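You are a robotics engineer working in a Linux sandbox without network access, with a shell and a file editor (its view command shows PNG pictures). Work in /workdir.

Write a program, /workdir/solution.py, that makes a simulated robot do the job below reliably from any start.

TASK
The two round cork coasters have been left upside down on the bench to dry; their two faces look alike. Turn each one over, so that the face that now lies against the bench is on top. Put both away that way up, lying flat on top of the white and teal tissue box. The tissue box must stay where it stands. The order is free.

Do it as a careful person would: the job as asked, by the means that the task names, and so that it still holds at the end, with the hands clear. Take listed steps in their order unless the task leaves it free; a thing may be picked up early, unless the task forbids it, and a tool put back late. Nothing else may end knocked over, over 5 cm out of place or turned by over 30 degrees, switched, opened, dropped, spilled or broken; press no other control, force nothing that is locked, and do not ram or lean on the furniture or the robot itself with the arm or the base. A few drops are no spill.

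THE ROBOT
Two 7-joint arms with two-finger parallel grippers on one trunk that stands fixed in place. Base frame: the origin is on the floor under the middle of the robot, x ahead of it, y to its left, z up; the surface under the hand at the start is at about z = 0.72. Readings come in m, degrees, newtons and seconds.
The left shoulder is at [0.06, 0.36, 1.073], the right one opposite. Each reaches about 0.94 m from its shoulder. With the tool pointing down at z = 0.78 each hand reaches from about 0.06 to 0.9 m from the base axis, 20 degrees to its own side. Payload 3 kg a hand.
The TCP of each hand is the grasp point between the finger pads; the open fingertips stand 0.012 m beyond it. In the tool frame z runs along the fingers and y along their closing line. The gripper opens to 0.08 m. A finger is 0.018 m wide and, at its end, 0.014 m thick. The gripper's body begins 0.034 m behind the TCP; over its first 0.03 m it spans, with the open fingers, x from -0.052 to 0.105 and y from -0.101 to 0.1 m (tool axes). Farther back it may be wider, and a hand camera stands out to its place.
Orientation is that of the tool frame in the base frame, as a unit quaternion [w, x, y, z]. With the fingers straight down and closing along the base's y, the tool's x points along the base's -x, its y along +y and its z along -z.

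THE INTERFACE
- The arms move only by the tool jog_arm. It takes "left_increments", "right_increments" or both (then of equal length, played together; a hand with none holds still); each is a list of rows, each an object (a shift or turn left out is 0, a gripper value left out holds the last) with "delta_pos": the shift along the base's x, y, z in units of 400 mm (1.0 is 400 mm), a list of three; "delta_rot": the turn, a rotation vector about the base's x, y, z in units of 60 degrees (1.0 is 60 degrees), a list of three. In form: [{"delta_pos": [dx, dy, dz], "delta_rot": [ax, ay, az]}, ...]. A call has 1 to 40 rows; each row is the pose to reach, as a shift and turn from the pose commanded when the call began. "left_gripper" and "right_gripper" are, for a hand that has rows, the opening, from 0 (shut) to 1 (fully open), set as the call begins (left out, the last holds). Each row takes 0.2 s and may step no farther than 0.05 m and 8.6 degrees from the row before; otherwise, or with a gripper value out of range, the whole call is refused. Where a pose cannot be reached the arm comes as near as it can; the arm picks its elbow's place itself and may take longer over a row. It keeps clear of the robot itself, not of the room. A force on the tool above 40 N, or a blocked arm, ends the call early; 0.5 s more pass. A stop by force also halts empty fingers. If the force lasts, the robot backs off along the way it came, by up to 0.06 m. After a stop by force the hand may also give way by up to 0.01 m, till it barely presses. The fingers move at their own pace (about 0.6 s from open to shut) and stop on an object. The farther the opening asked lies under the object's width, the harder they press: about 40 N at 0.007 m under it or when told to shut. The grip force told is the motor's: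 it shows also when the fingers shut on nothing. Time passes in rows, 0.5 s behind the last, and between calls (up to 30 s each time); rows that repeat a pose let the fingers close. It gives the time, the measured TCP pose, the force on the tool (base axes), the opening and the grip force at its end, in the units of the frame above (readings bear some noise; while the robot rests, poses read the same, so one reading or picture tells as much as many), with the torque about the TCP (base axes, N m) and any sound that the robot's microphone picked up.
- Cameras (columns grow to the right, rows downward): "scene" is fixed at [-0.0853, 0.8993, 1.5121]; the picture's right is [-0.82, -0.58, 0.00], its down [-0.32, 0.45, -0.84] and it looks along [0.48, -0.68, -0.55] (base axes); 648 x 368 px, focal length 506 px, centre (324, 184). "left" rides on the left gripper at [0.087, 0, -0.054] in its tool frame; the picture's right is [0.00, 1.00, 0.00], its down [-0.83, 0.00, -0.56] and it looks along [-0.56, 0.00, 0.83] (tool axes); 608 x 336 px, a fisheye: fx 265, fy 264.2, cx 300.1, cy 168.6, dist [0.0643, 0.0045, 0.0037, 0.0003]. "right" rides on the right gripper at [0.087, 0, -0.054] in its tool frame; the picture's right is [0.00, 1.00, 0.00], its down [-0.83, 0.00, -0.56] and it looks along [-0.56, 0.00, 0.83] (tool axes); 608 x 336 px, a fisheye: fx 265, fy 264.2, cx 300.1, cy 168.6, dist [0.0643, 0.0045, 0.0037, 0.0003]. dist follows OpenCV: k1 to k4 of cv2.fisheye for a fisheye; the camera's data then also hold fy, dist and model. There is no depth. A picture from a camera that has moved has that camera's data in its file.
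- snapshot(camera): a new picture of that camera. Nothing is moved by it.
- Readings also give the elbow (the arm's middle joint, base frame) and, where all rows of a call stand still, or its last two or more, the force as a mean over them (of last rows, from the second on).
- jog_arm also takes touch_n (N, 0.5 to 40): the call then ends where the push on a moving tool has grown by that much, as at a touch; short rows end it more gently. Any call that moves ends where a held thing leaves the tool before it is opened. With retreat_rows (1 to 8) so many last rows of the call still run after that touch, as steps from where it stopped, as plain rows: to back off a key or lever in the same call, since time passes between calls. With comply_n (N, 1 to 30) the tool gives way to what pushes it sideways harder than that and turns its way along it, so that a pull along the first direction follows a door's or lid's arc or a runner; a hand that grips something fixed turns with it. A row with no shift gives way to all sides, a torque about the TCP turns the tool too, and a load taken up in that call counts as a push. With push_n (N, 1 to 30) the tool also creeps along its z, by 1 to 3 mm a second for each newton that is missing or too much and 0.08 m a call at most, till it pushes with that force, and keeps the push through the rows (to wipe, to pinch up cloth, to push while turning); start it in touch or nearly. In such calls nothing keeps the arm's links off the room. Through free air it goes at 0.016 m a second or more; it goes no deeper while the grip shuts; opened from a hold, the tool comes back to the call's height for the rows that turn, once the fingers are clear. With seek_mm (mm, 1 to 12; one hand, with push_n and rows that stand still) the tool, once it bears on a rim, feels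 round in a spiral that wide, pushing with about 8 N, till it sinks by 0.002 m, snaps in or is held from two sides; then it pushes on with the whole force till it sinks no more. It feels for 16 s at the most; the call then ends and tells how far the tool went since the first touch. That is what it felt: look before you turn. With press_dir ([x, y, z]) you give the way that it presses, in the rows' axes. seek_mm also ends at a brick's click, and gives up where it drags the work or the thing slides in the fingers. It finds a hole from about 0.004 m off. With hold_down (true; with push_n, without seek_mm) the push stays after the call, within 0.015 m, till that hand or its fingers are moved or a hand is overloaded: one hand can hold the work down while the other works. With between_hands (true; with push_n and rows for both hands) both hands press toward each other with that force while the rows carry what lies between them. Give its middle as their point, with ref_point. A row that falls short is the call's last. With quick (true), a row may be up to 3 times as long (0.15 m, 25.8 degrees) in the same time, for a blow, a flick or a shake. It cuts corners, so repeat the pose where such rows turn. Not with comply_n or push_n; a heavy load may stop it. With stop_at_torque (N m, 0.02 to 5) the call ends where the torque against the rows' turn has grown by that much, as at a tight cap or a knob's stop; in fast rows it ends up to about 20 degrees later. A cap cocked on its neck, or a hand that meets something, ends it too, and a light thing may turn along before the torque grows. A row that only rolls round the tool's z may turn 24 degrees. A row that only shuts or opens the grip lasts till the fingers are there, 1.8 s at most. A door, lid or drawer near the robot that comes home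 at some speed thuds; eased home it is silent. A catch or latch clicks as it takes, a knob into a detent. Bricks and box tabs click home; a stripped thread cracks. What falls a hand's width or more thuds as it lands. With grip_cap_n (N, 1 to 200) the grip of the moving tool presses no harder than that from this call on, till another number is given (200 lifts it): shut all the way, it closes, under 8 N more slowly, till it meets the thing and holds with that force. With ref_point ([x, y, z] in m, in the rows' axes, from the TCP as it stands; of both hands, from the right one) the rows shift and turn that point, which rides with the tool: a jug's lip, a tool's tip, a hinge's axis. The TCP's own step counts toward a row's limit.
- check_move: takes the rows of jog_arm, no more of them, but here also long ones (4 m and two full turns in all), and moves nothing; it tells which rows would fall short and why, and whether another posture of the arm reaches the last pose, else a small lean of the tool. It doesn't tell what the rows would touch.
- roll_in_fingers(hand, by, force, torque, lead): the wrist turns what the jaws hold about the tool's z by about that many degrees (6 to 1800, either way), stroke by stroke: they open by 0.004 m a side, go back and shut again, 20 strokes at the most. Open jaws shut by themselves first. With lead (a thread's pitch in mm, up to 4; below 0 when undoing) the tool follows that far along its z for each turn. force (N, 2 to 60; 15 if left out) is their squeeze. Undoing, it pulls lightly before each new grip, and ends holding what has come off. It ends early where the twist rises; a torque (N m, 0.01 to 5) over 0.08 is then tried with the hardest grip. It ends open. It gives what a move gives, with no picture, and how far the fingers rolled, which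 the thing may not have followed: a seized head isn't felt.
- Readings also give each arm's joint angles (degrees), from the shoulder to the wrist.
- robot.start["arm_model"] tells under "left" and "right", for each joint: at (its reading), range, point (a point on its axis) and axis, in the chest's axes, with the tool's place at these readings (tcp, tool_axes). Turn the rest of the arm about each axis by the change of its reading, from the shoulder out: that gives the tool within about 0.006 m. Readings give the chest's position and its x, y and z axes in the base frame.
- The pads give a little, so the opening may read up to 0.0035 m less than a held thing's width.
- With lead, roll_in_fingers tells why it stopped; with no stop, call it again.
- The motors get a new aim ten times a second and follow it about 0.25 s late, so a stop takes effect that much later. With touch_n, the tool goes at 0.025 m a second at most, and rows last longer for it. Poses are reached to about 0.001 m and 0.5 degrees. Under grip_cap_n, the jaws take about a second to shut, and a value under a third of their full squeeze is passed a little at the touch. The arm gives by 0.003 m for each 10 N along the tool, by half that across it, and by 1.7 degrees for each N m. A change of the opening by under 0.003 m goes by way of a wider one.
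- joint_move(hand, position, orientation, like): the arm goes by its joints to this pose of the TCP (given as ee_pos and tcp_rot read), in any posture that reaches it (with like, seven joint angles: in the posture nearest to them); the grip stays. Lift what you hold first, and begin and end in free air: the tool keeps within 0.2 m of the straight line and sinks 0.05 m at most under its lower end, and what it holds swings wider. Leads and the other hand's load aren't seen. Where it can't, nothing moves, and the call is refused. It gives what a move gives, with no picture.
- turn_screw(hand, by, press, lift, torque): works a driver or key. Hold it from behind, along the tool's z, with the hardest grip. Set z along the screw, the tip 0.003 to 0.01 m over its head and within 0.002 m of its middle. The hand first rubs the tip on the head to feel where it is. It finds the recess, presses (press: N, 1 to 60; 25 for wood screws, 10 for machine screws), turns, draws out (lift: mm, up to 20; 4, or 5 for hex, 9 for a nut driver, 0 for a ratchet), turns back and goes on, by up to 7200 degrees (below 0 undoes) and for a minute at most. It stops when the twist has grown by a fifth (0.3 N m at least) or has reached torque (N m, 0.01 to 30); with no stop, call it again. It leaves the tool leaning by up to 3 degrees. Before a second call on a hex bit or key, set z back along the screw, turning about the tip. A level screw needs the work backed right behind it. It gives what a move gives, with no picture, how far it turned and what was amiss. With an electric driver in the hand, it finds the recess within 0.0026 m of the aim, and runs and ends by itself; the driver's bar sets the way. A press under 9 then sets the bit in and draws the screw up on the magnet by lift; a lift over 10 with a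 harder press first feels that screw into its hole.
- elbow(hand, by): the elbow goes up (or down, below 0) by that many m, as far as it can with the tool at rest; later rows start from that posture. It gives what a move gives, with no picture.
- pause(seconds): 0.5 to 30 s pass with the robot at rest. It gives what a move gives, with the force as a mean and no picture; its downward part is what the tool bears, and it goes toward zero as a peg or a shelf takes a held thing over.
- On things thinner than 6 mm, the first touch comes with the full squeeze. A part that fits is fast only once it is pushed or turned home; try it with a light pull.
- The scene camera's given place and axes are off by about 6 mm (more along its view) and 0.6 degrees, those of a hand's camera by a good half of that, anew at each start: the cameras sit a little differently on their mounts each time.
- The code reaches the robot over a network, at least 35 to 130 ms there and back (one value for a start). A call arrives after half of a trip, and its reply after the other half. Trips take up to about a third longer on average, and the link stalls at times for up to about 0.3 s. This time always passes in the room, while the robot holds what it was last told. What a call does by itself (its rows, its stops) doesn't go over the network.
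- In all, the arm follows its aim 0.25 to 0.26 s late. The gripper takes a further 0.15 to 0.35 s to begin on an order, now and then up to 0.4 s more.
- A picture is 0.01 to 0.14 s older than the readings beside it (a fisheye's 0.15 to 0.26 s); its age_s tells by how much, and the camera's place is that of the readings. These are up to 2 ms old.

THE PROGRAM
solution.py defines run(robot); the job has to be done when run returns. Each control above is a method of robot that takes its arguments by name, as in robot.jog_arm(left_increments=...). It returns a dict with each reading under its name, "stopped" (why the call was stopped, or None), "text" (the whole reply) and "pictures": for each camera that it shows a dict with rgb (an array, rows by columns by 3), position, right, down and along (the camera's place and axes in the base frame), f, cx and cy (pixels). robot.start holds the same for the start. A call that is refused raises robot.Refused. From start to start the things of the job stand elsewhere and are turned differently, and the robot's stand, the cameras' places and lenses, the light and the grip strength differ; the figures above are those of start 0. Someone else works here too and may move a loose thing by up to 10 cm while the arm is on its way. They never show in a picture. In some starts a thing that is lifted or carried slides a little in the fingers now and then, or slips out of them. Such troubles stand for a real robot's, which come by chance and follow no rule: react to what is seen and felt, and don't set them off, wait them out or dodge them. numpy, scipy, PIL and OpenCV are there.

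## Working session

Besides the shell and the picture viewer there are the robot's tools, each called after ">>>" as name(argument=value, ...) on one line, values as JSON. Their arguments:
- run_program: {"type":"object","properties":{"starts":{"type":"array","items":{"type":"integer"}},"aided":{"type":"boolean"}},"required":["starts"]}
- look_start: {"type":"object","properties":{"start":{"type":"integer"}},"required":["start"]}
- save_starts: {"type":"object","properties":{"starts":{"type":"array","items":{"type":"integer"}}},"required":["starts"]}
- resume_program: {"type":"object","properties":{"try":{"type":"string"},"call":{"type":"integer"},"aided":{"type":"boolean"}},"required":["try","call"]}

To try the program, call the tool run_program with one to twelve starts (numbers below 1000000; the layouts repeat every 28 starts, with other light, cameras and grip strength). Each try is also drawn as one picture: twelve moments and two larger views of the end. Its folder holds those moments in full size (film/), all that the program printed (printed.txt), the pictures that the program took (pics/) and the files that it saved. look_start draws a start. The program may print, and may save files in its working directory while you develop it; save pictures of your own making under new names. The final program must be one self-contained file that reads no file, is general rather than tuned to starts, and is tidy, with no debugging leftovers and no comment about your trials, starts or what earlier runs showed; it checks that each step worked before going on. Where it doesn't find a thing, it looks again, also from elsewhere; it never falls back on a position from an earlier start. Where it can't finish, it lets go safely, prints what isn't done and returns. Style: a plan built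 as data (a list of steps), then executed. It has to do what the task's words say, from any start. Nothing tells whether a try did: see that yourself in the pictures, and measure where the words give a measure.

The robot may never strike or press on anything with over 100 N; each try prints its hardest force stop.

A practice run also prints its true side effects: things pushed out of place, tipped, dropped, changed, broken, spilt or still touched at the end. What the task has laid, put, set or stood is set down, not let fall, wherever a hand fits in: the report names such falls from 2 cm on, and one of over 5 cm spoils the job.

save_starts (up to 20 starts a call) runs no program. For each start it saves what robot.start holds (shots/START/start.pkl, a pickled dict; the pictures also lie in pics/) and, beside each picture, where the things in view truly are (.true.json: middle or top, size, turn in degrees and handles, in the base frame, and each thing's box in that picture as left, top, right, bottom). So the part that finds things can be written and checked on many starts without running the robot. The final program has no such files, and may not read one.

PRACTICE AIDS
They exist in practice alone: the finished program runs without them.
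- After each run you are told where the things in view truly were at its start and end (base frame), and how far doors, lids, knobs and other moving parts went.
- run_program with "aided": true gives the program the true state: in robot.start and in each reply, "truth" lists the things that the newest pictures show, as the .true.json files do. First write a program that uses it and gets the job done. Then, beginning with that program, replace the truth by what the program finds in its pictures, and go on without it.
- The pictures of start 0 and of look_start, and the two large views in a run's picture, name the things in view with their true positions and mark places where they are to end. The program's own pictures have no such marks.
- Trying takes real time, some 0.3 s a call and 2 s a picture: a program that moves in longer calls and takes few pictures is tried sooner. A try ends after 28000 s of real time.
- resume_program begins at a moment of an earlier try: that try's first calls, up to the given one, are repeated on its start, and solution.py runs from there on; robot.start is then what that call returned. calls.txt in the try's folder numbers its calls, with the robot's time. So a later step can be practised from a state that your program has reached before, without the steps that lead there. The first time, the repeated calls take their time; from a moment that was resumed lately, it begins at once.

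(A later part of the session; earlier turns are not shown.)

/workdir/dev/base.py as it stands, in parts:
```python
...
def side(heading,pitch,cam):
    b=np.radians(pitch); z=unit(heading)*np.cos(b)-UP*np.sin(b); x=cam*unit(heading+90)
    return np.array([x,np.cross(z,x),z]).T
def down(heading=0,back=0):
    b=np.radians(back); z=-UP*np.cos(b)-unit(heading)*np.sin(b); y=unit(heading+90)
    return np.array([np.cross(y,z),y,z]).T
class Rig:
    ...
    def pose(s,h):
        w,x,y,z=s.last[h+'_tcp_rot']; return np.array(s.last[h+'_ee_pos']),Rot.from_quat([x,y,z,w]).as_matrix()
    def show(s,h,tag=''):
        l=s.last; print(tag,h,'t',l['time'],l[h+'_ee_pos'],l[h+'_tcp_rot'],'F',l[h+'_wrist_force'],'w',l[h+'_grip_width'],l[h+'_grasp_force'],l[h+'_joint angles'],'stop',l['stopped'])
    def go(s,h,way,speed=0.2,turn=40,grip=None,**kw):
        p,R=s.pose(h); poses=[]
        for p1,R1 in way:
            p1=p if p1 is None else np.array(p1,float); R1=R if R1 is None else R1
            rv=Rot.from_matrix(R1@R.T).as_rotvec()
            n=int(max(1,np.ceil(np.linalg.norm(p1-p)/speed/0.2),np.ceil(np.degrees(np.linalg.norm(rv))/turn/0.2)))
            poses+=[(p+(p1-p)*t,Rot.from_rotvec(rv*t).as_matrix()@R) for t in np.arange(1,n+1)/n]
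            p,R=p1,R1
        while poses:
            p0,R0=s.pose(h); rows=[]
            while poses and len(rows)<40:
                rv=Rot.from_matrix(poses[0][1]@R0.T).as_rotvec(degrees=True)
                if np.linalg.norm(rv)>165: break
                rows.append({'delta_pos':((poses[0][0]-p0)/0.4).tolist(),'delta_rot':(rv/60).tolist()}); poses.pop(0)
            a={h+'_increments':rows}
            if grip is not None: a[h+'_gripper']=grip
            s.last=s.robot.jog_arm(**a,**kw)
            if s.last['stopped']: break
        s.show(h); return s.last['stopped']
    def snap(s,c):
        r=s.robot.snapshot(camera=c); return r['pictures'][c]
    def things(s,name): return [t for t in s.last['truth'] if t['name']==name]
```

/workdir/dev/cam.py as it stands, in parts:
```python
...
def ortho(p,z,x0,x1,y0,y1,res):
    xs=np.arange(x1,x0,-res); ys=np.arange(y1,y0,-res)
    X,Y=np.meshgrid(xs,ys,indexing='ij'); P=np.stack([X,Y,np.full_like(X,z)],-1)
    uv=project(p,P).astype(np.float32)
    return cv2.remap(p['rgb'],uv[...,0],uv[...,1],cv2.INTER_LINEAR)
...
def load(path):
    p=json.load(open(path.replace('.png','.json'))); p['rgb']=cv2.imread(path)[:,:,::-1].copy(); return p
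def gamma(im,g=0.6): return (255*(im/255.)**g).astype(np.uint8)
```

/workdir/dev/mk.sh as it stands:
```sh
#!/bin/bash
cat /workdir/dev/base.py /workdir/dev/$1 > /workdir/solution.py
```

```bash
cd /workdir/runs/003_start0; ls . pics film; cat calls.txt; cut -c1-330 printed.txt | head -90
```

```text
.:
calls.txt
film
film.png
pics
printed.txt
solution.py

film:
00_0s.png
01_0s.png
02_5s.png
03_5s.png
04_5s.png
05_11s.png
06_11s.png
07_14s.png
08_14s.png
09_14s.png
10_14s.png
11_14s.png

pics:
000_left.json
000_left.png
000_right.json
000_right.png
000_scene.json
000_scene.png
002_right.json
002_right.png
004_right.json
004_right.png
007_right.json
007_right.png
009_right.json
009_right.png
013_right.json
013_right.png
017_scene.json
017_scene.png
018_left.json
018_left.png
1 2.1 s jog_arm
2 2.1 s snapshot
3 3.7 s jog_arm
4 3.7 s snapshot
5 5.3 s jog_arm
6 5.3 s snapshot
7 6.7 s jog_arm
8 6.7 s snapshot
9 8.5 s jog_arm
10 10.8 s jog_arm
11 10.8 s snapshot
12 11.8 s jog_arm
13 13.5 s jog_arm
14 13.6 s check_move
15 13.6 s snapshot
16 13.7 s snapshot
[{'name': 'coaster', 'centre': [0.587, -0.009, 0.723], 'size': [0.1, 0.1, 0.006], 'yaw': -90.0, 'tilt': 180, 'foot_top_z': [0.72, 0.726]}, {'name': 'tissue box', 'centre': [0.518, 0.287, 0.756], 'size': [0.232, 0.118, 0.072], 'yaw': -83.0, 'tilt': 0, 'foot_top_z': [0.72, 0.792]}, {'name': 'coaster', 'centre': [0.582, -0.13, 0.72
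 right t 2.1 [0.6324, -0.0696, 0.9498] [-0.217, 0.0, 0.976, 0.0] F [-0.3, 0.8, 0.4] w 0.0799 0.0 [16.6, 38.4, 9.8, 78.9, 4.5, 85.9, 24.4] stop None
time: 2.1
left_ee_pos: [0.5609, 0.2852, 0.972]
left_tcp_rot: [0.0, 0.0, 1.0, 0.0]
left_wrist_force: [0.0, -0.8, 0.1]
left_wrist_torque: [0.02, -0.02, 0.01]
left_grip_width: 0.0801
left_grasp_force: 0.0
left_joint angles: [6.1, 0.6, 2.4, 133.7, 0.0, 45.7, 8.5]
left_elbow: [0.1423, 0.3464, 1.3871]
right_ee_pos: [0.6324, -0.0696, 0.9498]
right_tcp_rot: [-0.217, 0.0, 0.976, 0.0]
right_wrist_force: [-0.3, 0.8, 0.4]
right_wrist_torque: [0.02, 0.01, -0.01]
right_grip_width: 0.0799
right_grasp_force: 0.0
right_joint angles: [16.6, 38.4, 9.8, 78.9, 4.5, 85.9, 24.4]
right_elbow: [0.3084, -0.2717, 1.2707]
right joints allow a turn about the tool's z of: [100.0, -260.0]
chest position: [0.0001, -0.0001, 1.0732]
chest axes: [[1.0, 0.0001, 0.0], [-0.0001, 1.0, 0.0001], [0.0, -0.0001, 1.0]]
dict_keys(['stopped', 'text', 'time', 'left_ee_pos', 'left_tcp_rot', 'left_wrist_force', 'left_wrist_torque', 'left_grip_width', 'left_grasp_force', 'left_joint angles', 'left_elbow', 'right_ee_pos', 'right_tcp_rot', 'right_wrist_force', 'right_wrist_torque', 'right_grip_width', 'right_grasp_force', 'right_joint angles', 'right_
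dict_keys(['stopped', 'text', 'taken', 'truth', 'pictures']) taken
 right t 3.7 [0.4735, -0.0712, 0.8809] [-0.215, 0.001, 0.977, 0.001] F [0.8, -0.3, 0.3] w 0.0799 0.1 [18.3, 20.4, 13.1, 119.9, 9.3, 61.9, 25.6] stop None
 right t 5.3 [0.6341, -0.1304, 0.7914] [-0.217, 0.0, 0.976, 0.001] F [-0.1, 1.0, -0.3] w 0.0799 0.1 [13.7, 47.9, 7.1, 87.0, 3.3, 69.1, 17.8] stop None
 right t 6.7 [0.6302, -0.0051, 0.7865] [-0.216, 0.001, 0.976, -0.001] F [0.1, -0.6, 1.1] w 0.0799 0.1 [22.5, 57.8, 9.3, 69.9, 3.9, 74.9, 27.4] stop None
 right t 8.5 [0.4739, -0.1328, 0.7594] [-0.001, -0.003, 1.0, 0.001] F [0.2, -1.1, 0.7] w 0.0558 0.1 [25.7, 26.2, 2.3, 140.1, -3.9, 13.8, 31.2] stop None
 right t 10.8 [0.4729, -0.1303, 0.7324] [0.0, 0.0, 1.0, -0.001] F [-0.1, -0.7, 1.3] w 0.0558 0.1 [27.0, 30.9, 1.3, 138.5, -4.3, 10.7, 32.4] stop stopped in row 9 (right hand): the force on the tool passed its limit at 40 N (the readings are from after the stop); the commanded pose is now the measured one
time: 10.8
left_ee_pos: [0.561, 0.2855, 0.972]
left_tcp_rot: [0.0, 0.0, 1.0, 0.0]
left_wrist_force: [-0.3, -0.7, -0.7]
left_wrist_torque: [-0.02, 0.0, -0.01]
left_grip_width: 0.0801
left_grasp_force: 0.0
left_joint angles: [6.1, 0.6, 2.3, 133.6, 0.0, 45.7, 8.5]
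left_elbow: [0.1476, 0.3477, 1.3887]
right_ee_pos: [0.4729, -0.1303, 0.7324]
right_tcp_rot: [0.0, 0.0, 1.0, -0.001]
right_wrist_force: [-0.1, -0.7, 1.3]
right_wrist_torque: [0.01, 0.0, 0.0]
right_grip_width: 0.0558
right_grasp_force: 0.1
right_joint angles: [27.0, 30.9, 1.3, 138.5, -4.3, 10.7, 32.4]
right_elbow: [0.2687, -0.249, 1.3017]
right joints allow a turn about the tool's z of: [140.0, -290.0]
chest position: [0.0001, -0.0001, 1.0732]
chest axes: [[1.0, 0.0, 0.0], [0.0, 1.0, 0.0], [0.0, 0.0, 1.0]]
stops so far: 1, the hardest at 40 N
stopped in row 9 (right hand): the force on the tool passed its limit at 40 N (the readings are from after the stop); the commanded pose is now the measured one
 right t 11.8 [0.4752, -0.1308, 0.801] [0.001, 0.0, 1.0, -0.002] F [0.2, 0.4, -0.2] w 0.0558 0.0 [25.9, 19.4, 2.6, 141.5, -3.2, 19.1, 31.4] stop None
 left t 13.5 [0.4485, 0.1206, 0.9525] [0.001, 0.0, 1.0, 0.001] F [-0.3, -1.0, 0.2] w 0.0801 0.0 [17.1, -5.3, 14.7, 144.1, 1.8, 41.0, 30.4] stop None
{'stopped': None, 'text': 'left hand would fall short: row 1 (row 1: the arm would meet the other arm; short by 0.017 m and 0.0 degrees; no clear posture reaches the last pose from here; it does with the tool turned by [-15.0, 0.0, 0.0] degrees about the base axes)', 'left hand would fall short': 'row 1 (row 1: the arm would mee
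```

View /workdir/runs/003_start0/film.png

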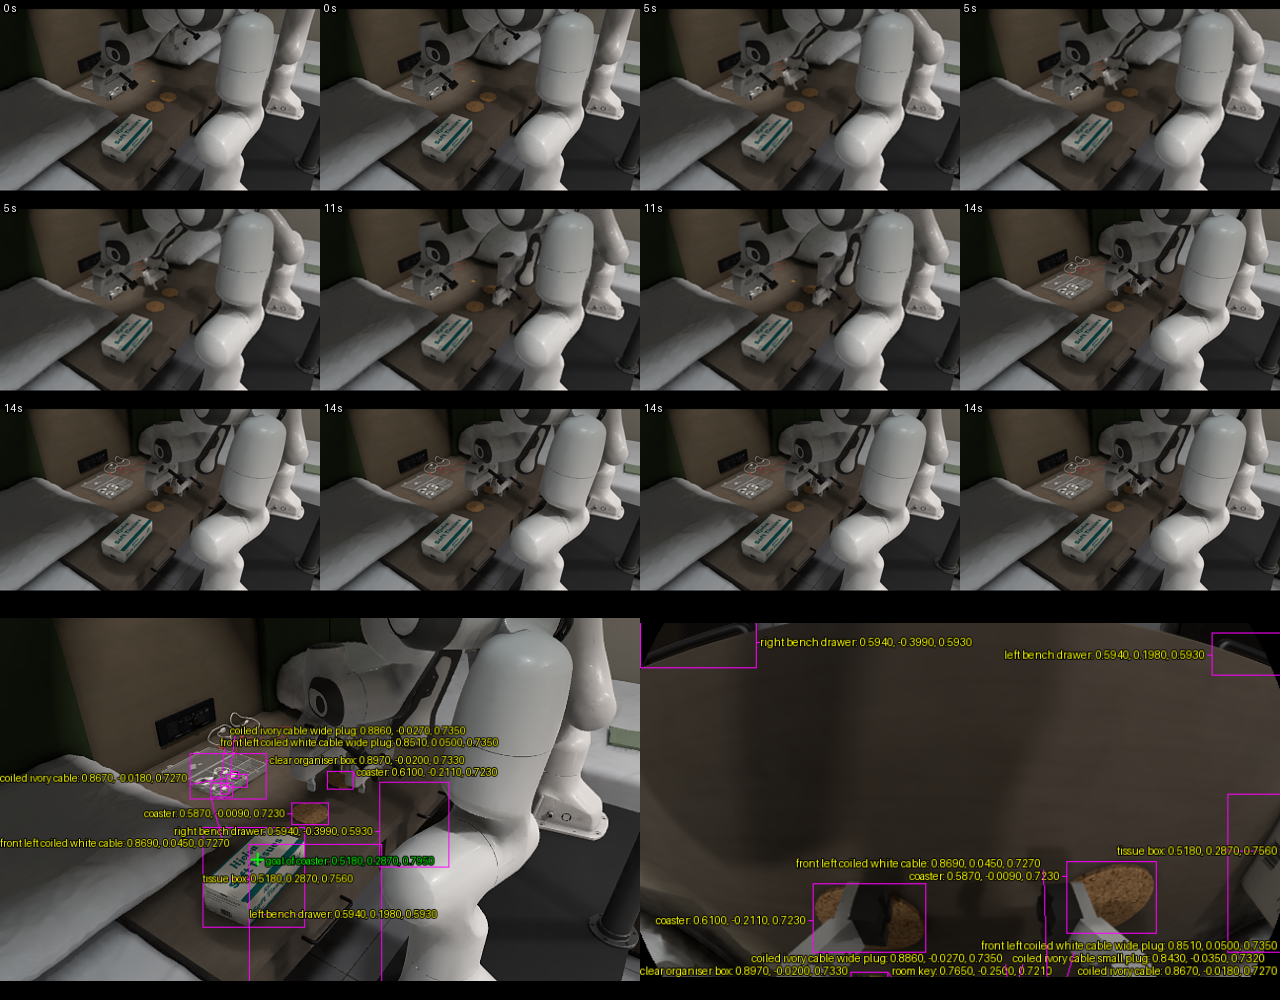

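```bash
cd /workdir/dev; python3 -c "
from cam import *
d='../runs/003_start0/pics/'
ims=[gamma(load(d+n+'.png')['rgb'],0.7) for n in ('002_right','004_right','007_right','009_right','013_right','018_left')]
cv2.imwrite('../view/a.png',np.vstack([np.hstack(ims[i:i+2]) for i in (0,2,4)])[:,:,::-1])
a=[]
for n,c in (('007_right',(0.61,-0.211)),('009_right',(0.587,-0.009)),('002_right',(0.587,-0.009))):
    a.append(gamma(ortho(load(d+n+'.png'),0.726,c[0]-0.06,c[0]+0.06,c[1]-0.06,c[1]+0.06,0.00025),0.7)[:478,:478])
cv2.imwrite('../view/b.png',np.hstack(a)[:,:,::-1])
"
```

```text
(no output)
```

View /workdir/view/a.png

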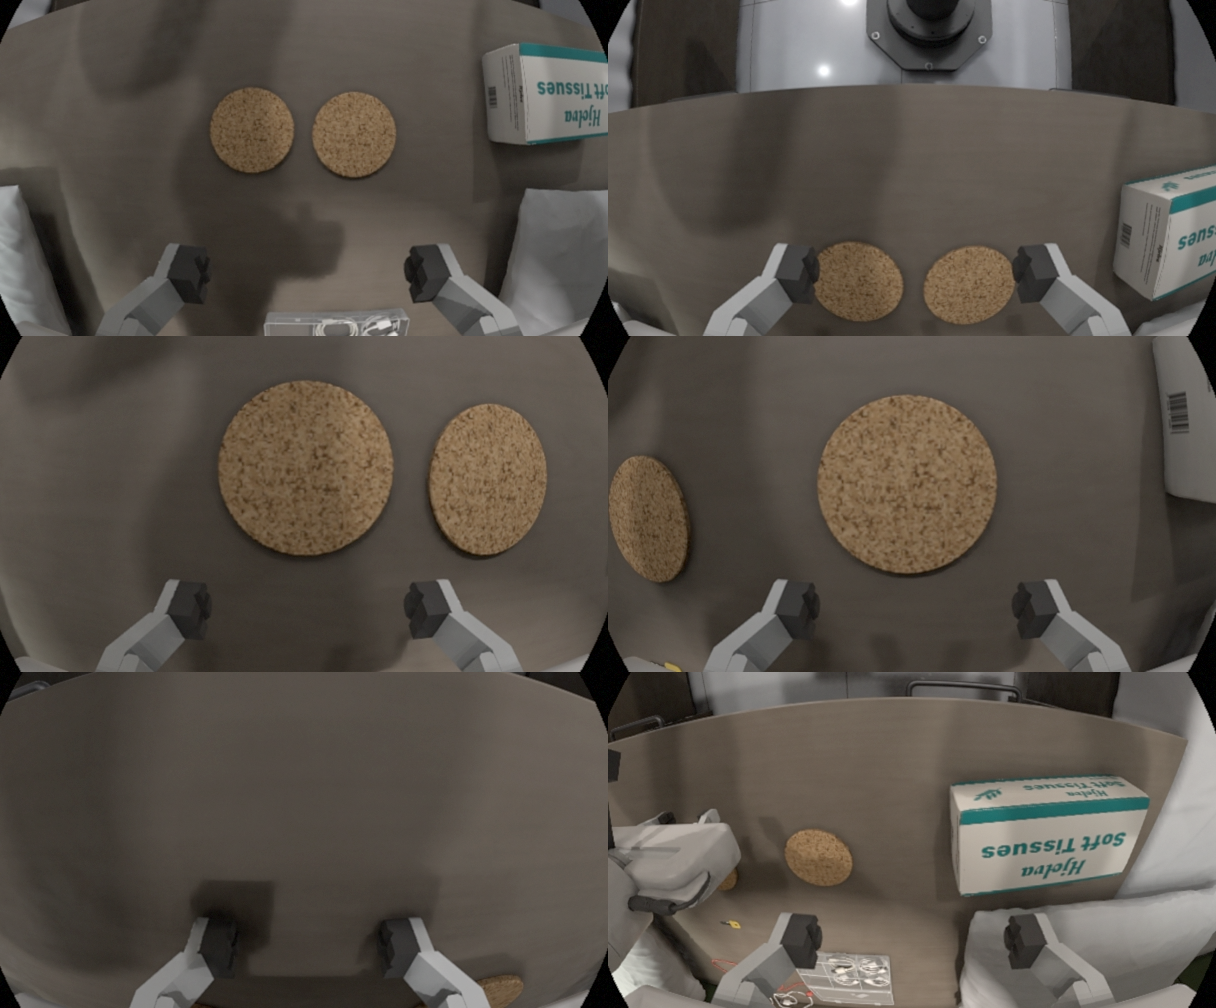

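View /workdir/view/b.png

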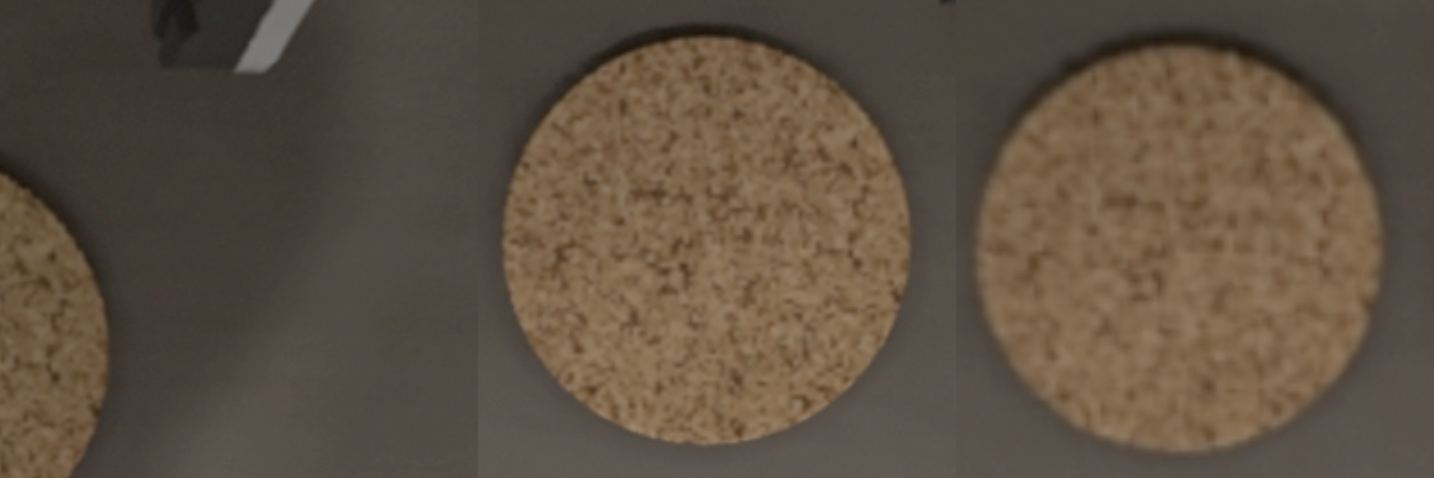

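```bash
cd /workdir/dev; python3 -c "
from cam import *
p=load('../runs/003_start0/pics/004_right.png')
im=ortho(p,0.72,0.33,0.43,-0.2,0.05,0.0005).astype(float)
for r in range(80,125,2): print(round(0.43-r*0.0005,4), im[r,200:300].mean(0).round())
"
python3 - <<'EOF'
s=open('/workdir/dev/base.py').read()
a=s.index('    def go(s'); b=s.index('    def snap')
new='''    def go(s,h,way,speed=0.2,turn=40,grip=None,settle=0,**kw):
        p,R=s.cmd.get(h) or s.pose(h); base=(p,R); poses=[]
        for p1,R1 in way:
            p1=p if p1 is None else np.array(p1,float); R1=R if R1 is None else R1
            rv=Rot.from_matrix(R1@R.T).as_rotvec()
            n=int(max(1,np.ceil(np.linalg.norm(p1-p)/speed/0.2),np.ceil(np.degrees(np.linalg.norm(rv))/turn/0.2)))
            ts=np.arange(1,n+1)/n
            if n>1 and speed>0.05: ts=np.cumsum([1/3,2/3]+[1]*(n-1)+[0.6,0.3,0.1]); ts/=ts[-1]
            poses+=[(p+(p1-p)*t,Rot.from_rotvec(rv*t).as_matrix()@R) for t in ts]
            p,R=p1,R1
        poses+=[poses[-1]]*settle
        while poses:
            p0,R0=base; rows=[]
            while poses and len(rows)<40:
                rv=Rot.from_matrix(poses[0][1]@R0.T).as_rotvec(degrees=True)
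                if np.linalg.norm(rv)>165: break
                rows.append({'delta_pos':((poses[0][0]-p0)/0.4).tolist(),'delta_rot':(rv/60).tolist()}); base=poses.pop(0)
            a={h+'_increments':rows}
            if grip is not None: a[h+'_gripper']=grip
            s.last=s.robot.jog_arm(**a,**kw)
            extra=[l for l in s.last['text'].split('\\n') if not l.startswith(('left_','right_','time','chest','left joints','right joints','stops so'))]
            if extra: print('   !!',extra)
            if s.last['stopped']: break
        s.cmd[h]=None if s.last['stopped'] or 'push_n' in kw else base
        s.show(h); return s.last['stopped']
'''
s=s[:a]+new+s[b:]
s=s.replace('s.n=0','s.cmd={}')
s=s.replace("r=s.robot.snapshot(camera=c); return","r=s.robot.snapshot(camera=c); s.last['truth']=r.get('truth',[]); return")
s+='''    def tell(s):
        print('      truth',[(t['name'],t['centre'],t['yaw'],t['tilt']) for t in s.last.get('truth',[]) if t['name'] in('coaster','tissue box')])
'''
open('/workdir/dev/base.py','w').write(s)
EOF
cat > e2.py <<'EOF'
def run(robot):
    g=Rig(robot); Z=0.72
    edge=[t for t in g.last['truth'] if 'handles' in t][0]['handles'][0][0]+0.013
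    def coasters(): return sorted([np.array(t['centre']) for t in g.things('coaster')],key=lambda c:c[1])
    c=coasters()[0]
    g.go('right',[([c[0]+0.05,c[1],0.80],down(0,25))],grip=0,settle=3); g.snap('right'); g.tell()
    c=coasters()[0]
    g.go('right',[([c[0],c[1],0.76],down(0,0))],settle=2); g.snap('right'); g.tell()
    c=coasters()[0]
    g.go('right',[([c[0]+0.005,c[1],0.743],down(0,0))],speed=0.06)
    g.go('right',[([c[0]+0.005,c[1],0.734],down(0,0))],speed=0.004,touch_n=2)
    z=g.pose('right')[0][2]; yp=-0.12
    g.go('right',[(None,None)],settle=4,push_n=3)
    z=g.pose('right')[0][2]
    g.go('right',[([edge+0.016+0.005,yp,z],None)],speed=0.05,push_n=3,settle=2); g.snap('right'); g.tell()
    g.go('right',[(g.pose('right')[0]+[0,0,0.03],None)],speed=0.06); g.snap('right'); g.tell()
    g.go('right',[([edge+0.07,yp,0.82],down(0,25))],settle=2); g.snap('right'); g.tell()
    c=min(coasters(),key=lambda c:c[0])
    g.go('right',[([edge+0.17,-0.33,0.92],down(0,45))])
    B=20; R=side(0,B,1); zt=R[:,2]
    far=np.array([c[0]+0.05,c[1],Z]); up=np.cross(zt,[0,1,0]); print(up)
    tcp=far+0.003*up-zt*(0.1-0.026+0.012)+[0.011,0,0.001]
    g.go('left',[([0.45,0.15,0.97],None),([edge-0.03,c[1]+0.05,0.9],R)])
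    g.go('left',[(tcp+[-0.035,0,0.08],R),(tcp+[-0.035,0,0],R)],speed=0.1,settle=2); g.snap('left'); g.snap('right'); g.snap('scene')
    g.go('left',[(tcp,R)],speed=0.03,settle=2); g.snap('left'); g.snap('right'); g.tell()
    for w in (0.75,0.5,0.25,0):
        g.go('left',[(None,None)],grip=w,settle=2); g.snap('right'); g.tell()
    g.snap('left')
    g.go('left',[(tcp+[0,0,0.03],R),([edge+0.1,-0.1,0.86],R)],speed=0.1,settle=2); g.snap('left'); g.snap('right'); g.tell()
    g.go('left',[(None,Rot.from_rotvec(zt*np.radians(a)).as_matrix()@R) for a in (90,)]); g.snap('right'); g.tell()
    g.go('left',[(None,side(0,B,-1))]); g.snap('right'); g.snap('left'); g.snap('scene'); g.tell()
EOF
./mk.sh e2.py
```

```text
0.39 [65. 58. 51.]
0.389 [65. 57. 51.]
0.388 [65. 57. 51.]
0.387 [65. 57. 51.]
0.386 [64. 57. 51.]
0.385 [65. 57. 51.]
0.384 [65. 58. 51.]
0.383 [65. 58. 51.]
0.382 [66. 59. 52.]
0.381 [66. 59. 52.]
0.38 [66. 60. 53.]
0.379 [67. 62. 57.]
0.378 [67. 63. 60.]
0.377 [61. 60. 59.]
0.376 [56. 56. 57.]
0.375 [55. 56. 58.]
0.374 [56. 57. 59.]
0.373 [56. 57. 59.]
0.372 [55. 56. 58.]
0.371 [53. 54. 56.]
0.37 [51. 52. 54.]
0.369 [49. 50. 52.]
0.368 [48. 48. 50.]
```

>>> run_program(starts=[0], aided=true)

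```text
start 0: the program ran to its end; ended at 50 s after 40 calls; force stops 5, the hardest at 40 N; side effects: none; picture: runs/004_start0/film.png
truly, at the start (base frame, m): coaster middle [0.587, -0.009, 0.723], turned -90.0 degrees; tissue box middle [0.518, 0.287, 0.756], turned -83.0 degrees; coaster middle [0.582, -0.13, 0.723], turned -90.0 degrees; room key middle [0.765, -0.25, 0.721], turned -90.0 degrees; left bench drawer middle [0.594, 0.198, 0.593], slid to 0.0 (shut 0.0, open 0.36); coiled ivory cable small plug middle [0.843, -0.035, 0.732], turned -177.0 degrees; front left coiled white cable wide plug middle [0.851, 0.05, 0.735], turned 25.0 degrees; right bench drawer middle [0.594, -0.399, 0.593], slid to 0.0 (shut 0.0, open 0.36)
truly, at the end (base frame, m): coaster middle [0.587, -0.009, 0.723], turned -90.0 degrees; tissue box middle [0.518, 0.287, 0.756], turned -83.0 degrees; coaster middle [0.565, -0.129, 0.723], turned -92.0 degrees; room key middle [0.765, -0.25, 0.721], turned -90.0 degrees; right bench drawer middle [0.594, -0.399, 0.593], slid to 0.0 (shut 0.0, open 0.36); coiled ivory cable small plug middle [0.843, -0.035, 0.732], turned -177.0 degrees; coiled ivory cable middle [0.867, -0.018, 0.727]; front left coiled white cable wide plug middle [0.851, 0.05, 0.735], turned 25.0 degrees; coiled ivory cable wide plug middle [0.886, -0.027, 0.735], turned -162.0 degrees; left bench drawer middle [0.594, 0.198, 0.593], slid to 0.0 (shut 0.0, open 0.36); front left coiled white cable middle [0.869, 0.045, 0.727]; clear organiser box middle [0.897, -0.02, 0.733], turned -90.0 degrees; back middle coiled white cable wide plug middle [0.915, -0.02, 0.734], turned 30.0 degrees; back middle coiled white cable middle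 [0.932, -0.023, 0.727]; back left coiled white cable wide plug middle [0.926, 0.029, 0.734], turned 119.0 degrees
truly, parts that move: left bench drawer slides from 0 (shut) to 360 (open) mm: 0 at the start, 0 to 0 on the way, 0 at the end; right bench drawer slides from 0 (shut) to 360 (open) mm: 0 at the start, 0 to 0 on the way, 0 at the end; organiser box lid turns from 0 (shut) to 200 (open) degrees: 188.4 at the start, 188.4 to 188.4 on the way, 188.4 at the end
[0.404, 0.58, 0.58, 0.405] F [0.4, 0.6, 0.8] w 0.0399 0.1 [35.3, 47.0, 24.4, 109.5, -119.7, 69.8, 56.6] stop None
      truth [('coaster', [0.587, -0.009, 0.723], -90.0, 180), ('tissue box', [0.518, 0.287, 0.756], -83.0, 0), ('coaster', [0.565, -0.129, 0.723], -92.0, 180)]
 left t 39.1 [0.5139, -0.1295, 0.7993] [0.404, 0.58, 0.58, 0.405] F [-0.5, 0.0, -1.1] w 0.0196 0.1 [35.3, 47.0, 24.4, 109.5, -119.7, 69.8, 56.6] stop None
      truth [('coaster', [0.587, -0.009, 0.723], -90.0, 180), ('tissue box', [0.518, 0.287, 0.756], -83.0, 0), ('coaster', [0.565, -0.129, 0.723], -92.0, 180)]
 left t 40.7 [0.5139, -0.1295, 0.7993] [0.404, 0.58, 0.58, 0.405] F [0.2, -0.1, 0.4] w 0.0 30.2 [35.3, 47.0, 24.4, 109.5, -119.7, 69.8, 56.6] stop None
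      truth [('coaster', [0.587, -0.009, 0.723], -90.0, 180), ('tissue box', [0.518, 0.287, 0.756], -83.0, 0), ('coaster', [0.565, -0.129, 0.723], -92.0, 180)]
   !! ['stopped in row 3 (left hand): the force on the tool passed its limit at 40 N (the readings are from after the stop); the commanded pose is now the measured one']
 left t 41.9 [0.5179, -0.1307, 0.7996] [0.404, 0.58, 0.58, 0.404] F [0.2, 1.0, 0.1] w 0.0037 0.0 [35.2, 47.3, 24.3, 108.8, -119.9, 69.4, 56.3] stop stopped in row 3 (left hand): the force on the tool passed its limit at 40 N (the readings are from after the stop); the commanded pose is now the measured one
      truth [('coaster', [0.587, -0.009, 0.723], -90.0, 180), ('tissue box', [0.518, 0.287, 0.756], -83.0, 0), ('coaster', [0.565, -0.129, 0.723], -92.0, 180)]
 left t 45.7 [0.5174, -0.1311, 0.7997] [0.0, 0.82, -0.003, 0.572] F [0.2, -0.1, -0.5] w 0.0002 0.1 [44.6, 45.1, 13.9, 108.2, -115.4, 63.9, -31.4] stop None
      truth [('coaster', [0.587, -0.009, 0.723], -90.0, 180), ('tissue box', [0.518, 0.287, 0.756], -83.0, 0), ('coaster', [0.565, -0.129, 0.723], -92.0, 180)]
   !! ['stopped in row 16 (left hand): the force on the tool passed its limit at 40 N (the readings are from after the stop); the commanded pose is now the measured one']
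 left t 49.8 [0.5175, -0.1298, 0.7998] [0.407, -0.579, 0.58, -0.404] F [-1.1, 0.1, 0.5] w 0.0002 0.1 [51.6, 44.3, 6.1, 107.9, -112.2, 60.2, -119.6] stop stopped in row 16 (left hand): the force on the tool passed its limit at 40 N (the readings are from after the stop); the commanded pose is now the measured one
      truth [('coaster', [0.587, -0.009, 0.723], -90.0, 180), ('tissue box', [0.518, 0.287, 0.756], -83.0, 0), ('coaster', [0.565, -0.129, 0.723], -92.0, 180)]
```

```bash
cd /workdir/runs/004_start0; cut -c1-260 printed.txt | head -40
```

```text
 right t 3.4 [0.6319, -0.1291, 0.7998] [-0.216, 0.0, 0.976, 0.001] F [0.2, 0.3, -0.3] w 0.0 20.2 [13.6, 46.5, 7.5, 88.1, 3.1, 69.2, 18.2] stop None
      truth [('coaster', [0.587, -0.009, 0.723], -90.0, 180), ('tissue box', [0.518, 0.287, 0.756], -83.0, 0), ('coaster', [0.582, -0.13, 0.723], -90.0, 180)]
 right t 6.0 [0.5818, -0.1307, 0.7603] [0.001, 0.002, 1.0, -0.001] F [0.5, 0.1, -0.5] w 0.0 20.1 [20.9, 35.2, 2.5, 120.7, -3.8, 24.1, 26.6] stop None
      truth [('coaster', [0.587, -0.009, 0.723], -90.0, 180), ('tissue box', [0.518, 0.287, 0.756], -83.0, 0), ('coaster', [0.582, -0.13, 0.723], -90.0, 180)]
 right t 7.8 [0.5878, -0.1304, 0.7435] [0.001, 0.002, 1.0, -0.001] F [0.0, 0.0, 0.0] w 0.0 20.0 [20.8, 38.2, 2.4, 118.6, -3.9, 23.3, 26.5] stop None
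   !! ["stopped in row 8 (right hand): the force on the tool changed by as much as was asked; the commanded pose now lies on the row's line, as far along as the tool got"]
 right t 9.9 [0.5863, -0.1294, 0.7382] [0.001, 0.002, 1.0, -0.001] F [-0.2, 0.6, -0.2] w 0.0 20.0 [21.0, 38.8, 2.3, 118.5, -4.0, 22.7, 26.6] stop stopped in row 8 (right hand): the force on the tool changed by as much as was asked; the commanded pose now lies 
 right t 11.4 [0.5864, -0.1293, 0.7382] [0.001, 0.002, 1.0, 0.0] F [-1.1, -0.1, 2.3] w 0.0 20.5 [21.0, 38.9, 2.3, 118.5, -3.9, 22.7, 26.6] stop None
   !! ['stopped in row 18 (right hand): the force on the tool passed its limit at 40 N (the readings are from after the stop); the commanded pose is now the measured one']
 right t 15.4 [0.4326, -0.1217, 0.7324] [0.002, 0.002, 1.0, 0.0] F [-0.6, -0.3, -0.3] w 0.0 0.1 [31.1, 28.8, 0.8, 144.1, -4.1, 6.9, 36.1] stop stopped in row 18 (right hand): the force on the tool passed its limit at 40 N (the readings are from after the stop)
      truth [('coaster', [0.587, -0.009, 0.723], -90.0, 180), ('tissue box', [0.518, 0.287, 0.756], -83.0, 0), ('coaster', [0.565, -0.129, 0.723], -92.0, 180)]
 right t 17.4 [0.4332, -0.122, 0.7624] [0.003, 0.003, 1.0, 0.0] F [-0.5, 0.6, 0.2] w 0.0 0.0 [30.4, 23.3, 1.4, 145.9, -3.7, 10.6, 35.7] stop None
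      truth [('coaster', [0.587, -0.009, 0.723], -90.0, 180), ('tissue box', [0.518, 0.287, 0.756], -83.0, 0), ('coaster', [0.565, -0.129, 0.723], -92.0, 180)]
 right t 20.0 [0.4487, -0.1197, 0.8193] [-0.215, 0.0, 0.977, -0.002] F [0.3, 1.3, 0.2] w 0.0 0.0 [16.5, 22.0, 11.6, 129.2, 8.8, 51.8, 21.2] stop None
      truth [('coaster', [0.587, -0.009, 0.723], -90.0, 180), ('tissue box', [0.518, 0.287, 0.756], -83.0, 0), ('coaster', [0.565, -0.129, 0.723], -92.0, 180)]
 right t 22.8 [0.5489, -0.3314, 0.9191] [-0.38, 0.001, 0.925, 0.0] F [0.5, 0.2, -0.2] w 0.0 0.0 [1.2, 28.8, 1.5, 101.0, 1.3, 94.9, 2.5] stop None
[ 0.342  -0.      0.9397]
 left t 28.7 [0.3479, -0.0782, 0.8991] [0.406, 0.578, 0.579, 0.407] F [0.7, 0.7, 0.5] w 0.0801 0.0 [36.7, 21.2, 37.4, 137.1, -101.9, 75.9, 60.7] stop None
   !! ['stopped in row 19 (left hand): the force on the tool passed its limit at 40 N (the readings are from after the stop); the commanded pose is now the measured one']
 left t 33.0 [0.5118, -0.1285, 0.7998] [0.405, 0.579, 0.579, 0.406] F [0.8, 0.5, 0.7] w 0.0801 0.1 [35.4, 46.9, 24.5, 109.8, -119.7, 70.2, 56.8] stop stopped in row 19 (left hand): the force on the tool passed its limit at 40 N (the readings are from after the
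   !! ['stopped in row 2 (left hand): the force on the tool passed its limit at 40 N (the readings are from after the stop); the commanded pose is now the measured one']
 left t 34.1 [0.5131, -0.1301, 0.7995] [0.405, 0.58, 0.579, 0.406] F [1.6, -0.1, 1.6] w 0.0801 0.2 [35.4, 47.0, 24.5, 109.4, -119.7, 70.0, 56.6] stop stopped in row 2 (left hand): the force on the tool passed its limit at 40 N (the readings are from after the 
      truth [('coaster', [0.587, -0.009, 0.723], -90.0, 180), ('tissue box', [0.518, 0.287, 0.756], -83.0, 0), ('coaster', [0.565, -0.129, 0.723], -92.0, 180)]
 left t 35.7 [0.5139, -0.1295, 0.7993] [0.404, 0.58, 0.58, 0.405] F [0.1, 0.2, -0.1] w 0.06 0.0 [35.3, 47.0, 24.4, 109.5, -119.7, 69.8, 56.6] stop None
      truth [('coaster', [0.587, -0.009, 0.723], -90.0, 180), ('tissue box', [0.518, 0.287, 0.756], -83.0, 0), ('coaster', [0.565, -0.129, 0.723], -92.0, 180)]
 left t 37.3 [0.5139, -0.1295, 0.7993] [0.404, 0.58, 0.58, 0.405] F [0.4, 0.6, 0.8] w 0.0399 0.1 [35.3, 47.0, 24.4, 109.5, -119.7, 69.8, 56.6] stop None
      truth [('coaster', [0.587, -0.009, 0.723], -90.0, 180), ('tissue box', [0.518, 0.287, 0.756], -83.0, 0), ('coaster', [0.565, -0.129, 0.723], -92.0, 180)]
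 left t 39.1 [0.5139, -0.1295, 0.7993] [0.404, 0.58, 0.58, 0.405] F [-0.5, 0.0, -1.1] w 0.0196 0.1 [35.3, 47.0, 24.4, 109.5, -119.7, 69.8, 56.6] stop None
      truth [('coaster', [0.587, -0.009, 0.723], -90.0, 180), ('tissue box', [0.518, 0.287, 0.756], -83.0, 0), ('coaster', [0.565, -0.129, 0.723], -92.0, 180)]
 left t 40.7 [0.5139, -0.1295, 0.7993] [0.404, 0.58, 0.58, 0.405] F [0.2, -0.1, 0.4] w 0.0 30.2 [35.3, 47.0, 24.4, 109.5, -119.7, 69.8, 56.6] stop None
      truth [('coaster', [0.587, -0.009, 0.723], -90.0, 180), ('tissue box', [0.518, 0.287, 0.756], -83.0, 0), ('coaster', [0.565, -0.129, 0.723], -92.0, 180)]
   !! ['stopped in row 3 (left hand): the force on the tool passed its limit at 40 N (the readings are from after the stop); the commanded pose is now the measured one']
 left t 41.9 [0.5179, -0.1307, 0.7996] [0.404, 0.58, 0.58, 0.404] F [0.2, 1.0, 0.1] w 0.0037 0.0 [35.2, 47.3, 24.3, 108.8, -119.9, 69.4, 56.3] stop stopped in row 3 (left hand): the force on the tool passed its limit at 40 N (the readings are from after the st
      truth [('coaster', [0.587, -0.009, 0.723], -90.0, 180), ('tissue box', [0.518, 0.287, 0.756], -83.0, 0), ('coaster', [0.565, -0.129, 0.723], -92.0, 180)]
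 left t 45.7 [0.5174, -0.1311, 0.7997] [0.0, 0.82, -0.003, 0.572] F [0.2, -0.1, -0.5] w 0.0002 0.1 [44.6, 45.1, 13.9, 108.2, -115.4, 63.9, -31.4] stop None
      truth [('coaster', [0.587, -0.009, 0.723], -90.0, 180), ('tissue box', [0.518, 0.287, 0.756], -83.0, 0), ('coaster', [0.565, -0.129, 0.723], -92.0, 180)]
   !! ['stopped in row 16 (left hand): the force on the tool passed its limit at 40 N (the readings are from after the stop); the commanded pose is now the measured one']
 left t 49.8 [0.5175, -0.1298, 0.7998] [0.407, -0.579, 0.58, -0.404] F [-1.1, 0.1, 0.5] w 0.0002 0.1 [51.6, 44.3, 6.1, 107.9, -112.2, 60.2, -119.6] stop stopped in row 16 (left hand): the force on the tool passed its limit at 40 N (the readings are from after 
      truth [('coaster', [0.587, -0.009, 0.723], -90.0, 180), ('tissue box', [0.518, 0.287, 0.756], -83.0, 0), ('coaster', [0.565, -0.129, 0.723], -92.0, 180)]
```

```bash
cd /workdir/dev; cat > e3.py <<'EOF'
def run(robot):
    g=Rig(robot); Z=0.72
    def coasters(): g.snap('scene'); g.tell(); return sorted([np.array(t['centre']) for t in g.things('coaster')],key=lambda c:c[1])
    c=coasters()[0]
    g.go('right',[([c[0],c[1],0.76],down(0,0))],settle=2,grip=0)
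    for F,sp in ((3,0.015),(6,0.015),(10,0.03)):
        c=coasters()[0]
        g.go('right',[([c[0],c[1],0.743],down(0,0))],speed=0.06)
        g.go('right',[([c[0],c[1],0.734],down(0,0))],speed=0.004,touch_n=2)
        g.go('right',[(None,None)],settle=6,push_n=F)
        for k in range(2):
            if g.go('right',[(g.pose('right')[0]+[-0.015,0,0],None)],speed=sp,push_n=F): return
            coasters()
        g.go('right',[(g.pose('right')[0]+[0,0,0.02],None)],speed=0.06)
    c=coasters()[0]
    g.go('right',[([c[0]+0.065,c[1]+0.008,0.76],down(0,0))],grip=0.6)
    g.go('right',[([c[0]+0.065,c[1]+0.008,0.7345],down(0,0))],speed=0.03,settle=2); g.snap('right')
    for k in range(4):
        if g.go('right',[(g.cmd['right'][0]+[-0.025,0,0],None)],speed=0.04,settle=1): return
        coasters(); g.snap('right')
EOF
./mk.sh e3.py; sed -i "s/,'stop',l\['stopped'\])/)/" base.py; ./mk.sh e3.py
```

```text
(no output)
```

>>> run_program(starts=[9], aided=true)

```text
start 9: the program crashed; ended at 17 s after 12 calls; force stops 0; side effects: none; picture: runs/005_start9/film.png
truly, at the start (base frame, m): coaster middle [0.687, -0.009, 0.723], turned -90.0 degrees; tissue box middle [0.572, 0.345, 0.756], turned -125.0 degrees; coaster middle [0.682, -0.13, 0.723], turned -90.0 degrees; left bench drawer middle [0.694, 0.198, 0.593], slid to 0.0 (shut 0.0, open 0.36)
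truly, at the end (base frame, m): 
truly, parts that move: left bench drawer slides from 0 (shut) to 360 (open) mm: 0 at the start, 0 to 0 on the way, 0 at the end; right bench drawer slides from 0 (shut) to 360 (open) mm: 0 at the start, 0 to 0 on the way, 0 at the end
      truth [('coaster', [0.687, -0.009, 0.723], -90.0, 180), ('tissue box', [0.572, 0.345, 0.756], -125.0, 0), ('coaster', [0.682, -0.13, 0.723], -90.0, 180)]
 right t 3.9 [0.6816, -0.1304, 0.7597] [-0.001, 0.0, 1.0, 0.0] F [0.4, -0.2, 0.2] w 0.0004 29.8 [17.6, 46.3, 2.8, 98.3, -3.5, 35.6, 22.4]
      truth [('coaster', [0.687, -0.009, 0.723], -90.0, 180), ('tissue box', [0.572, 0.345, 0.756], -125.0, 0), ('coaster', [0.712, -0.186, 0.723], -90.0, 180)]
 right t 6.6 [0.7127, -0.1852, 0.7431] [-0.001, 0.0, 1.0, 0.0] F [0.1, 0.2, 0.2] w 0.0004 30.8 [12.7, 50.2, 2.5, 93.8, -3.2, 36.2, 16.9]
   !! ["stopped in row 10 (right hand): the force on the tool changed by as much as was asked; the commanded pose now lies on the row's line, as far along as the tool got"]
 right t 9.2 [0.7115, -0.1848, 0.7384] [-0.001, 0.0, 1.0, 0.0] F [0.1, -0.3, 0.4] w 0.0004 30.1 [12.8, 50.7, 2.5, 93.8, -3.2, 35.8, 17.0]
 right t 11.1 [0.7119, -0.1847, 0.7384] [0.0, 0.0, 1.0, 0.0] F [-2.2, -0.8, 4.0] w 0.0004 30.4 [12.8, 50.7, 2.4, 93.7, -3.2, 35.7, 17.0]
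 right t 12.9 [0.6975, -0.1849, 0.7382] [0.0, 0.0, 1.0, 0.0] F [-0.3, -1.0, 3.3] w 0.0004 30.4 [13.1, 48.8, 2.4, 97.7, -3.3, 33.7, 17.4]
      truth [('coaster', [0.687, -0.009, 0.723], -90.0, 180), ('tissue box', [0.572, 0.345, 0.756], -125.0, 0), ('coaster', [0.7, -0.186, 0.723], -90.0, 180)]
 right t 14.8 [0.6821, -0.1845, 0.7382] [0.0, 0.001, 1.0, 0.0] F [1.0, -1.3, 2.8] w 0.0004 30.1 [13.4, 46.9, 2.4, 101.5, -3.3, 31.7, 17.9]
      truth [('coaster', [0.687, -0.009, 0.723], -90.0, 180), ('tissue box', [0.572, 0.345, 0.756], -125.0, 0), ('coaster', [0.687, -0.185, 0.723], -90.0, 180)]
 right t 16.6 [0.681, -0.1837, 0.7573] [-0.001, 0.0, 1.0, 0.0] F [0.0, 0.4, -0.1] w 0.0004 30.1 [13.3, 44.3, 2.5, 102.7, -3.2, 33.1, 17.9]
      truth []
Traceback (most recent call last):
  File "solution.py", line 54, in run
    c=coasters()[0]
      ~~~~~~~~~~^^^
IndexError: list index out of range
```

```bash
cd /workdir/runs/; cut -c1-200 $(ls -d * | tail -1)/printed.txt | sed "s/('tissue box[^)]*),//"
```

```text
      truth [('coaster', [0.687, -0.009, 0.723], -90.0, 180),  ('coaster', [0.682, -0.13, 0.723], -90.0, 180)]
 right t 3.9 [0.6816, -0.1304, 0.7597] [-0.001, 0.0, 1.0, 0.0] F [0.4, -0.2, 0.2] w 0.0004 29.8 [17.6, 46.3, 2.8, 98.3, -3.5, 35.6, 22.4]
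      truth [('coaster', [0.687, -0.009, 0.723], -90.0, 180),  ('coaster', [0.712, -0.186, 0.723], -90.0, 180)]
 right t 6.6 [0.7127, -0.1852, 0.7431] [-0.001, 0.0, 1.0, 0.0] F [0.1, 0.2, 0.2] w 0.0004 30.8 [12.7, 50.2, 2.5, 93.8, -3.2, 36.2, 16.9]
   !! ["stopped in row 10 (right hand): the force on the tool changed by as much as was asked; the commanded pose now lies on the row's line, as far along as the tool got"]
 right t 9.2 [0.7115, -0.1848, 0.7384] [-0.001, 0.0, 1.0, 0.0] F [0.1, -0.3, 0.4] w 0.0004 30.1 [12.8, 50.7, 2.5, 93.8, -3.2, 35.8, 17.0]
 right t 11.1 [0.7119, -0.1847, 0.7384] [0.0, 0.0, 1.0, 0.0] F [-2.2, -0.8, 4.0] w 0.0004 30.4 [12.8, 50.7, 2.4, 93.7, -3.2, 35.7, 17.0]
 right t 12.9 [0.6975, -0.1849, 0.7382] [0.0, 0.0, 1.0, 0.0] F [-0.3, -1.0, 3.3] w 0.0004 30.4 [13.1, 48.8, 2.4, 97.7, -3.3, 33.7, 17.4]
      truth [('coaster', [0.687, -0.009, 0.723], -90.0, 180),  ('coaster', [0.7, -0.186, 0.723], -90.0, 180)]
 right t 14.8 [0.6821, -0.1845, 0.7382] [0.0, 0.001, 1.0, 0.0] F [1.0, -1.3, 2.8] w 0.0004 30.1 [13.4, 46.9, 2.4, 101.5, -3.3, 31.7, 17.9]
      truth [('coaster', [0.687, -0.009, 0.723], -90.0, 180),  ('coaster', [0.687, -0.185, 0.723], -90.0, 180)]
 right t 16.6 [0.681, -0.1837, 0.7573] [-0.001, 0.0, 1.0, 0.0] F [0.0, 0.4, -0.1] w 0.0004 30.1 [13.3, 44.3, 2.5, 102.7, -3.2, 33.1, 17.9]
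      truth []
Traceback (most recent call last):
  File "solution.py", line 54, in run
    c=coasters()[0]
      ~~~~~~~~~~^^^
IndexError: list index out of range
```

```bash
cd /workdir/dev; cat > e3.py <<'EOF'
def run(robot):
    g=Rig(robot); Z=0.72
    def coasters(): g.snap('right'); g.tell(); return sorted([np.array(t['centre']) for t in g.things('coaster')],key=lambda c:np.linalg.norm(c-g.pose('right')[0]))
    c=coasters()[0]
    g.go('right',[([c[0],c[1],0.76],down(0,0))],settle=2,grip=0)
    for F,sp in ((6,0.015),(6,0.04),(10,0.04)):
        c=coasters()[0]
        g.go('right',[([c[0],c[1],0.743],down(0,0))],speed=0.06)
        g.go('right',[([c[0],c[1],0.734],down(0,0))],speed=0.004,touch_n=2)
        g.go('right',[(None,None)],settle=6,push_n=F)
        for k in range(1):
            if g.go('right',[(g.pose('right')[0]+[-0.03,0,0],None)],speed=sp,push_n=F): return
            coasters()
        g.go('right',[(g.pose('right')[0]+[0,0,0.02],None)],speed=0.06)
    c=coasters()[0]
    g.go('right',[([c[0]+0.065,c[1]+0.008,0.76],down(0,0))],grip=0.6)
    g.go('right',[([c[0]+0.065,c[1]+0.008,0.7345],down(0,0))],speed=0.03,settle=2); g.snap('right')
    for k in range(4):
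        if g.go('right',[(g.cmd['right'][0]+[-0.025,0,0],None)],speed=0.04,settle=1): return
        coasters()
EOF
./mk.sh e3.py
cat > last.sh <<'EOF'
#!/bin/bash
cd /workdir/runs/; cut -c1-${1:-200} $(ls -d * | tail -1)/printed.txt | sed "s/('tissue box[^)]*),//"
EOF
chmod +x last.sh
```

```text
(no output)
```

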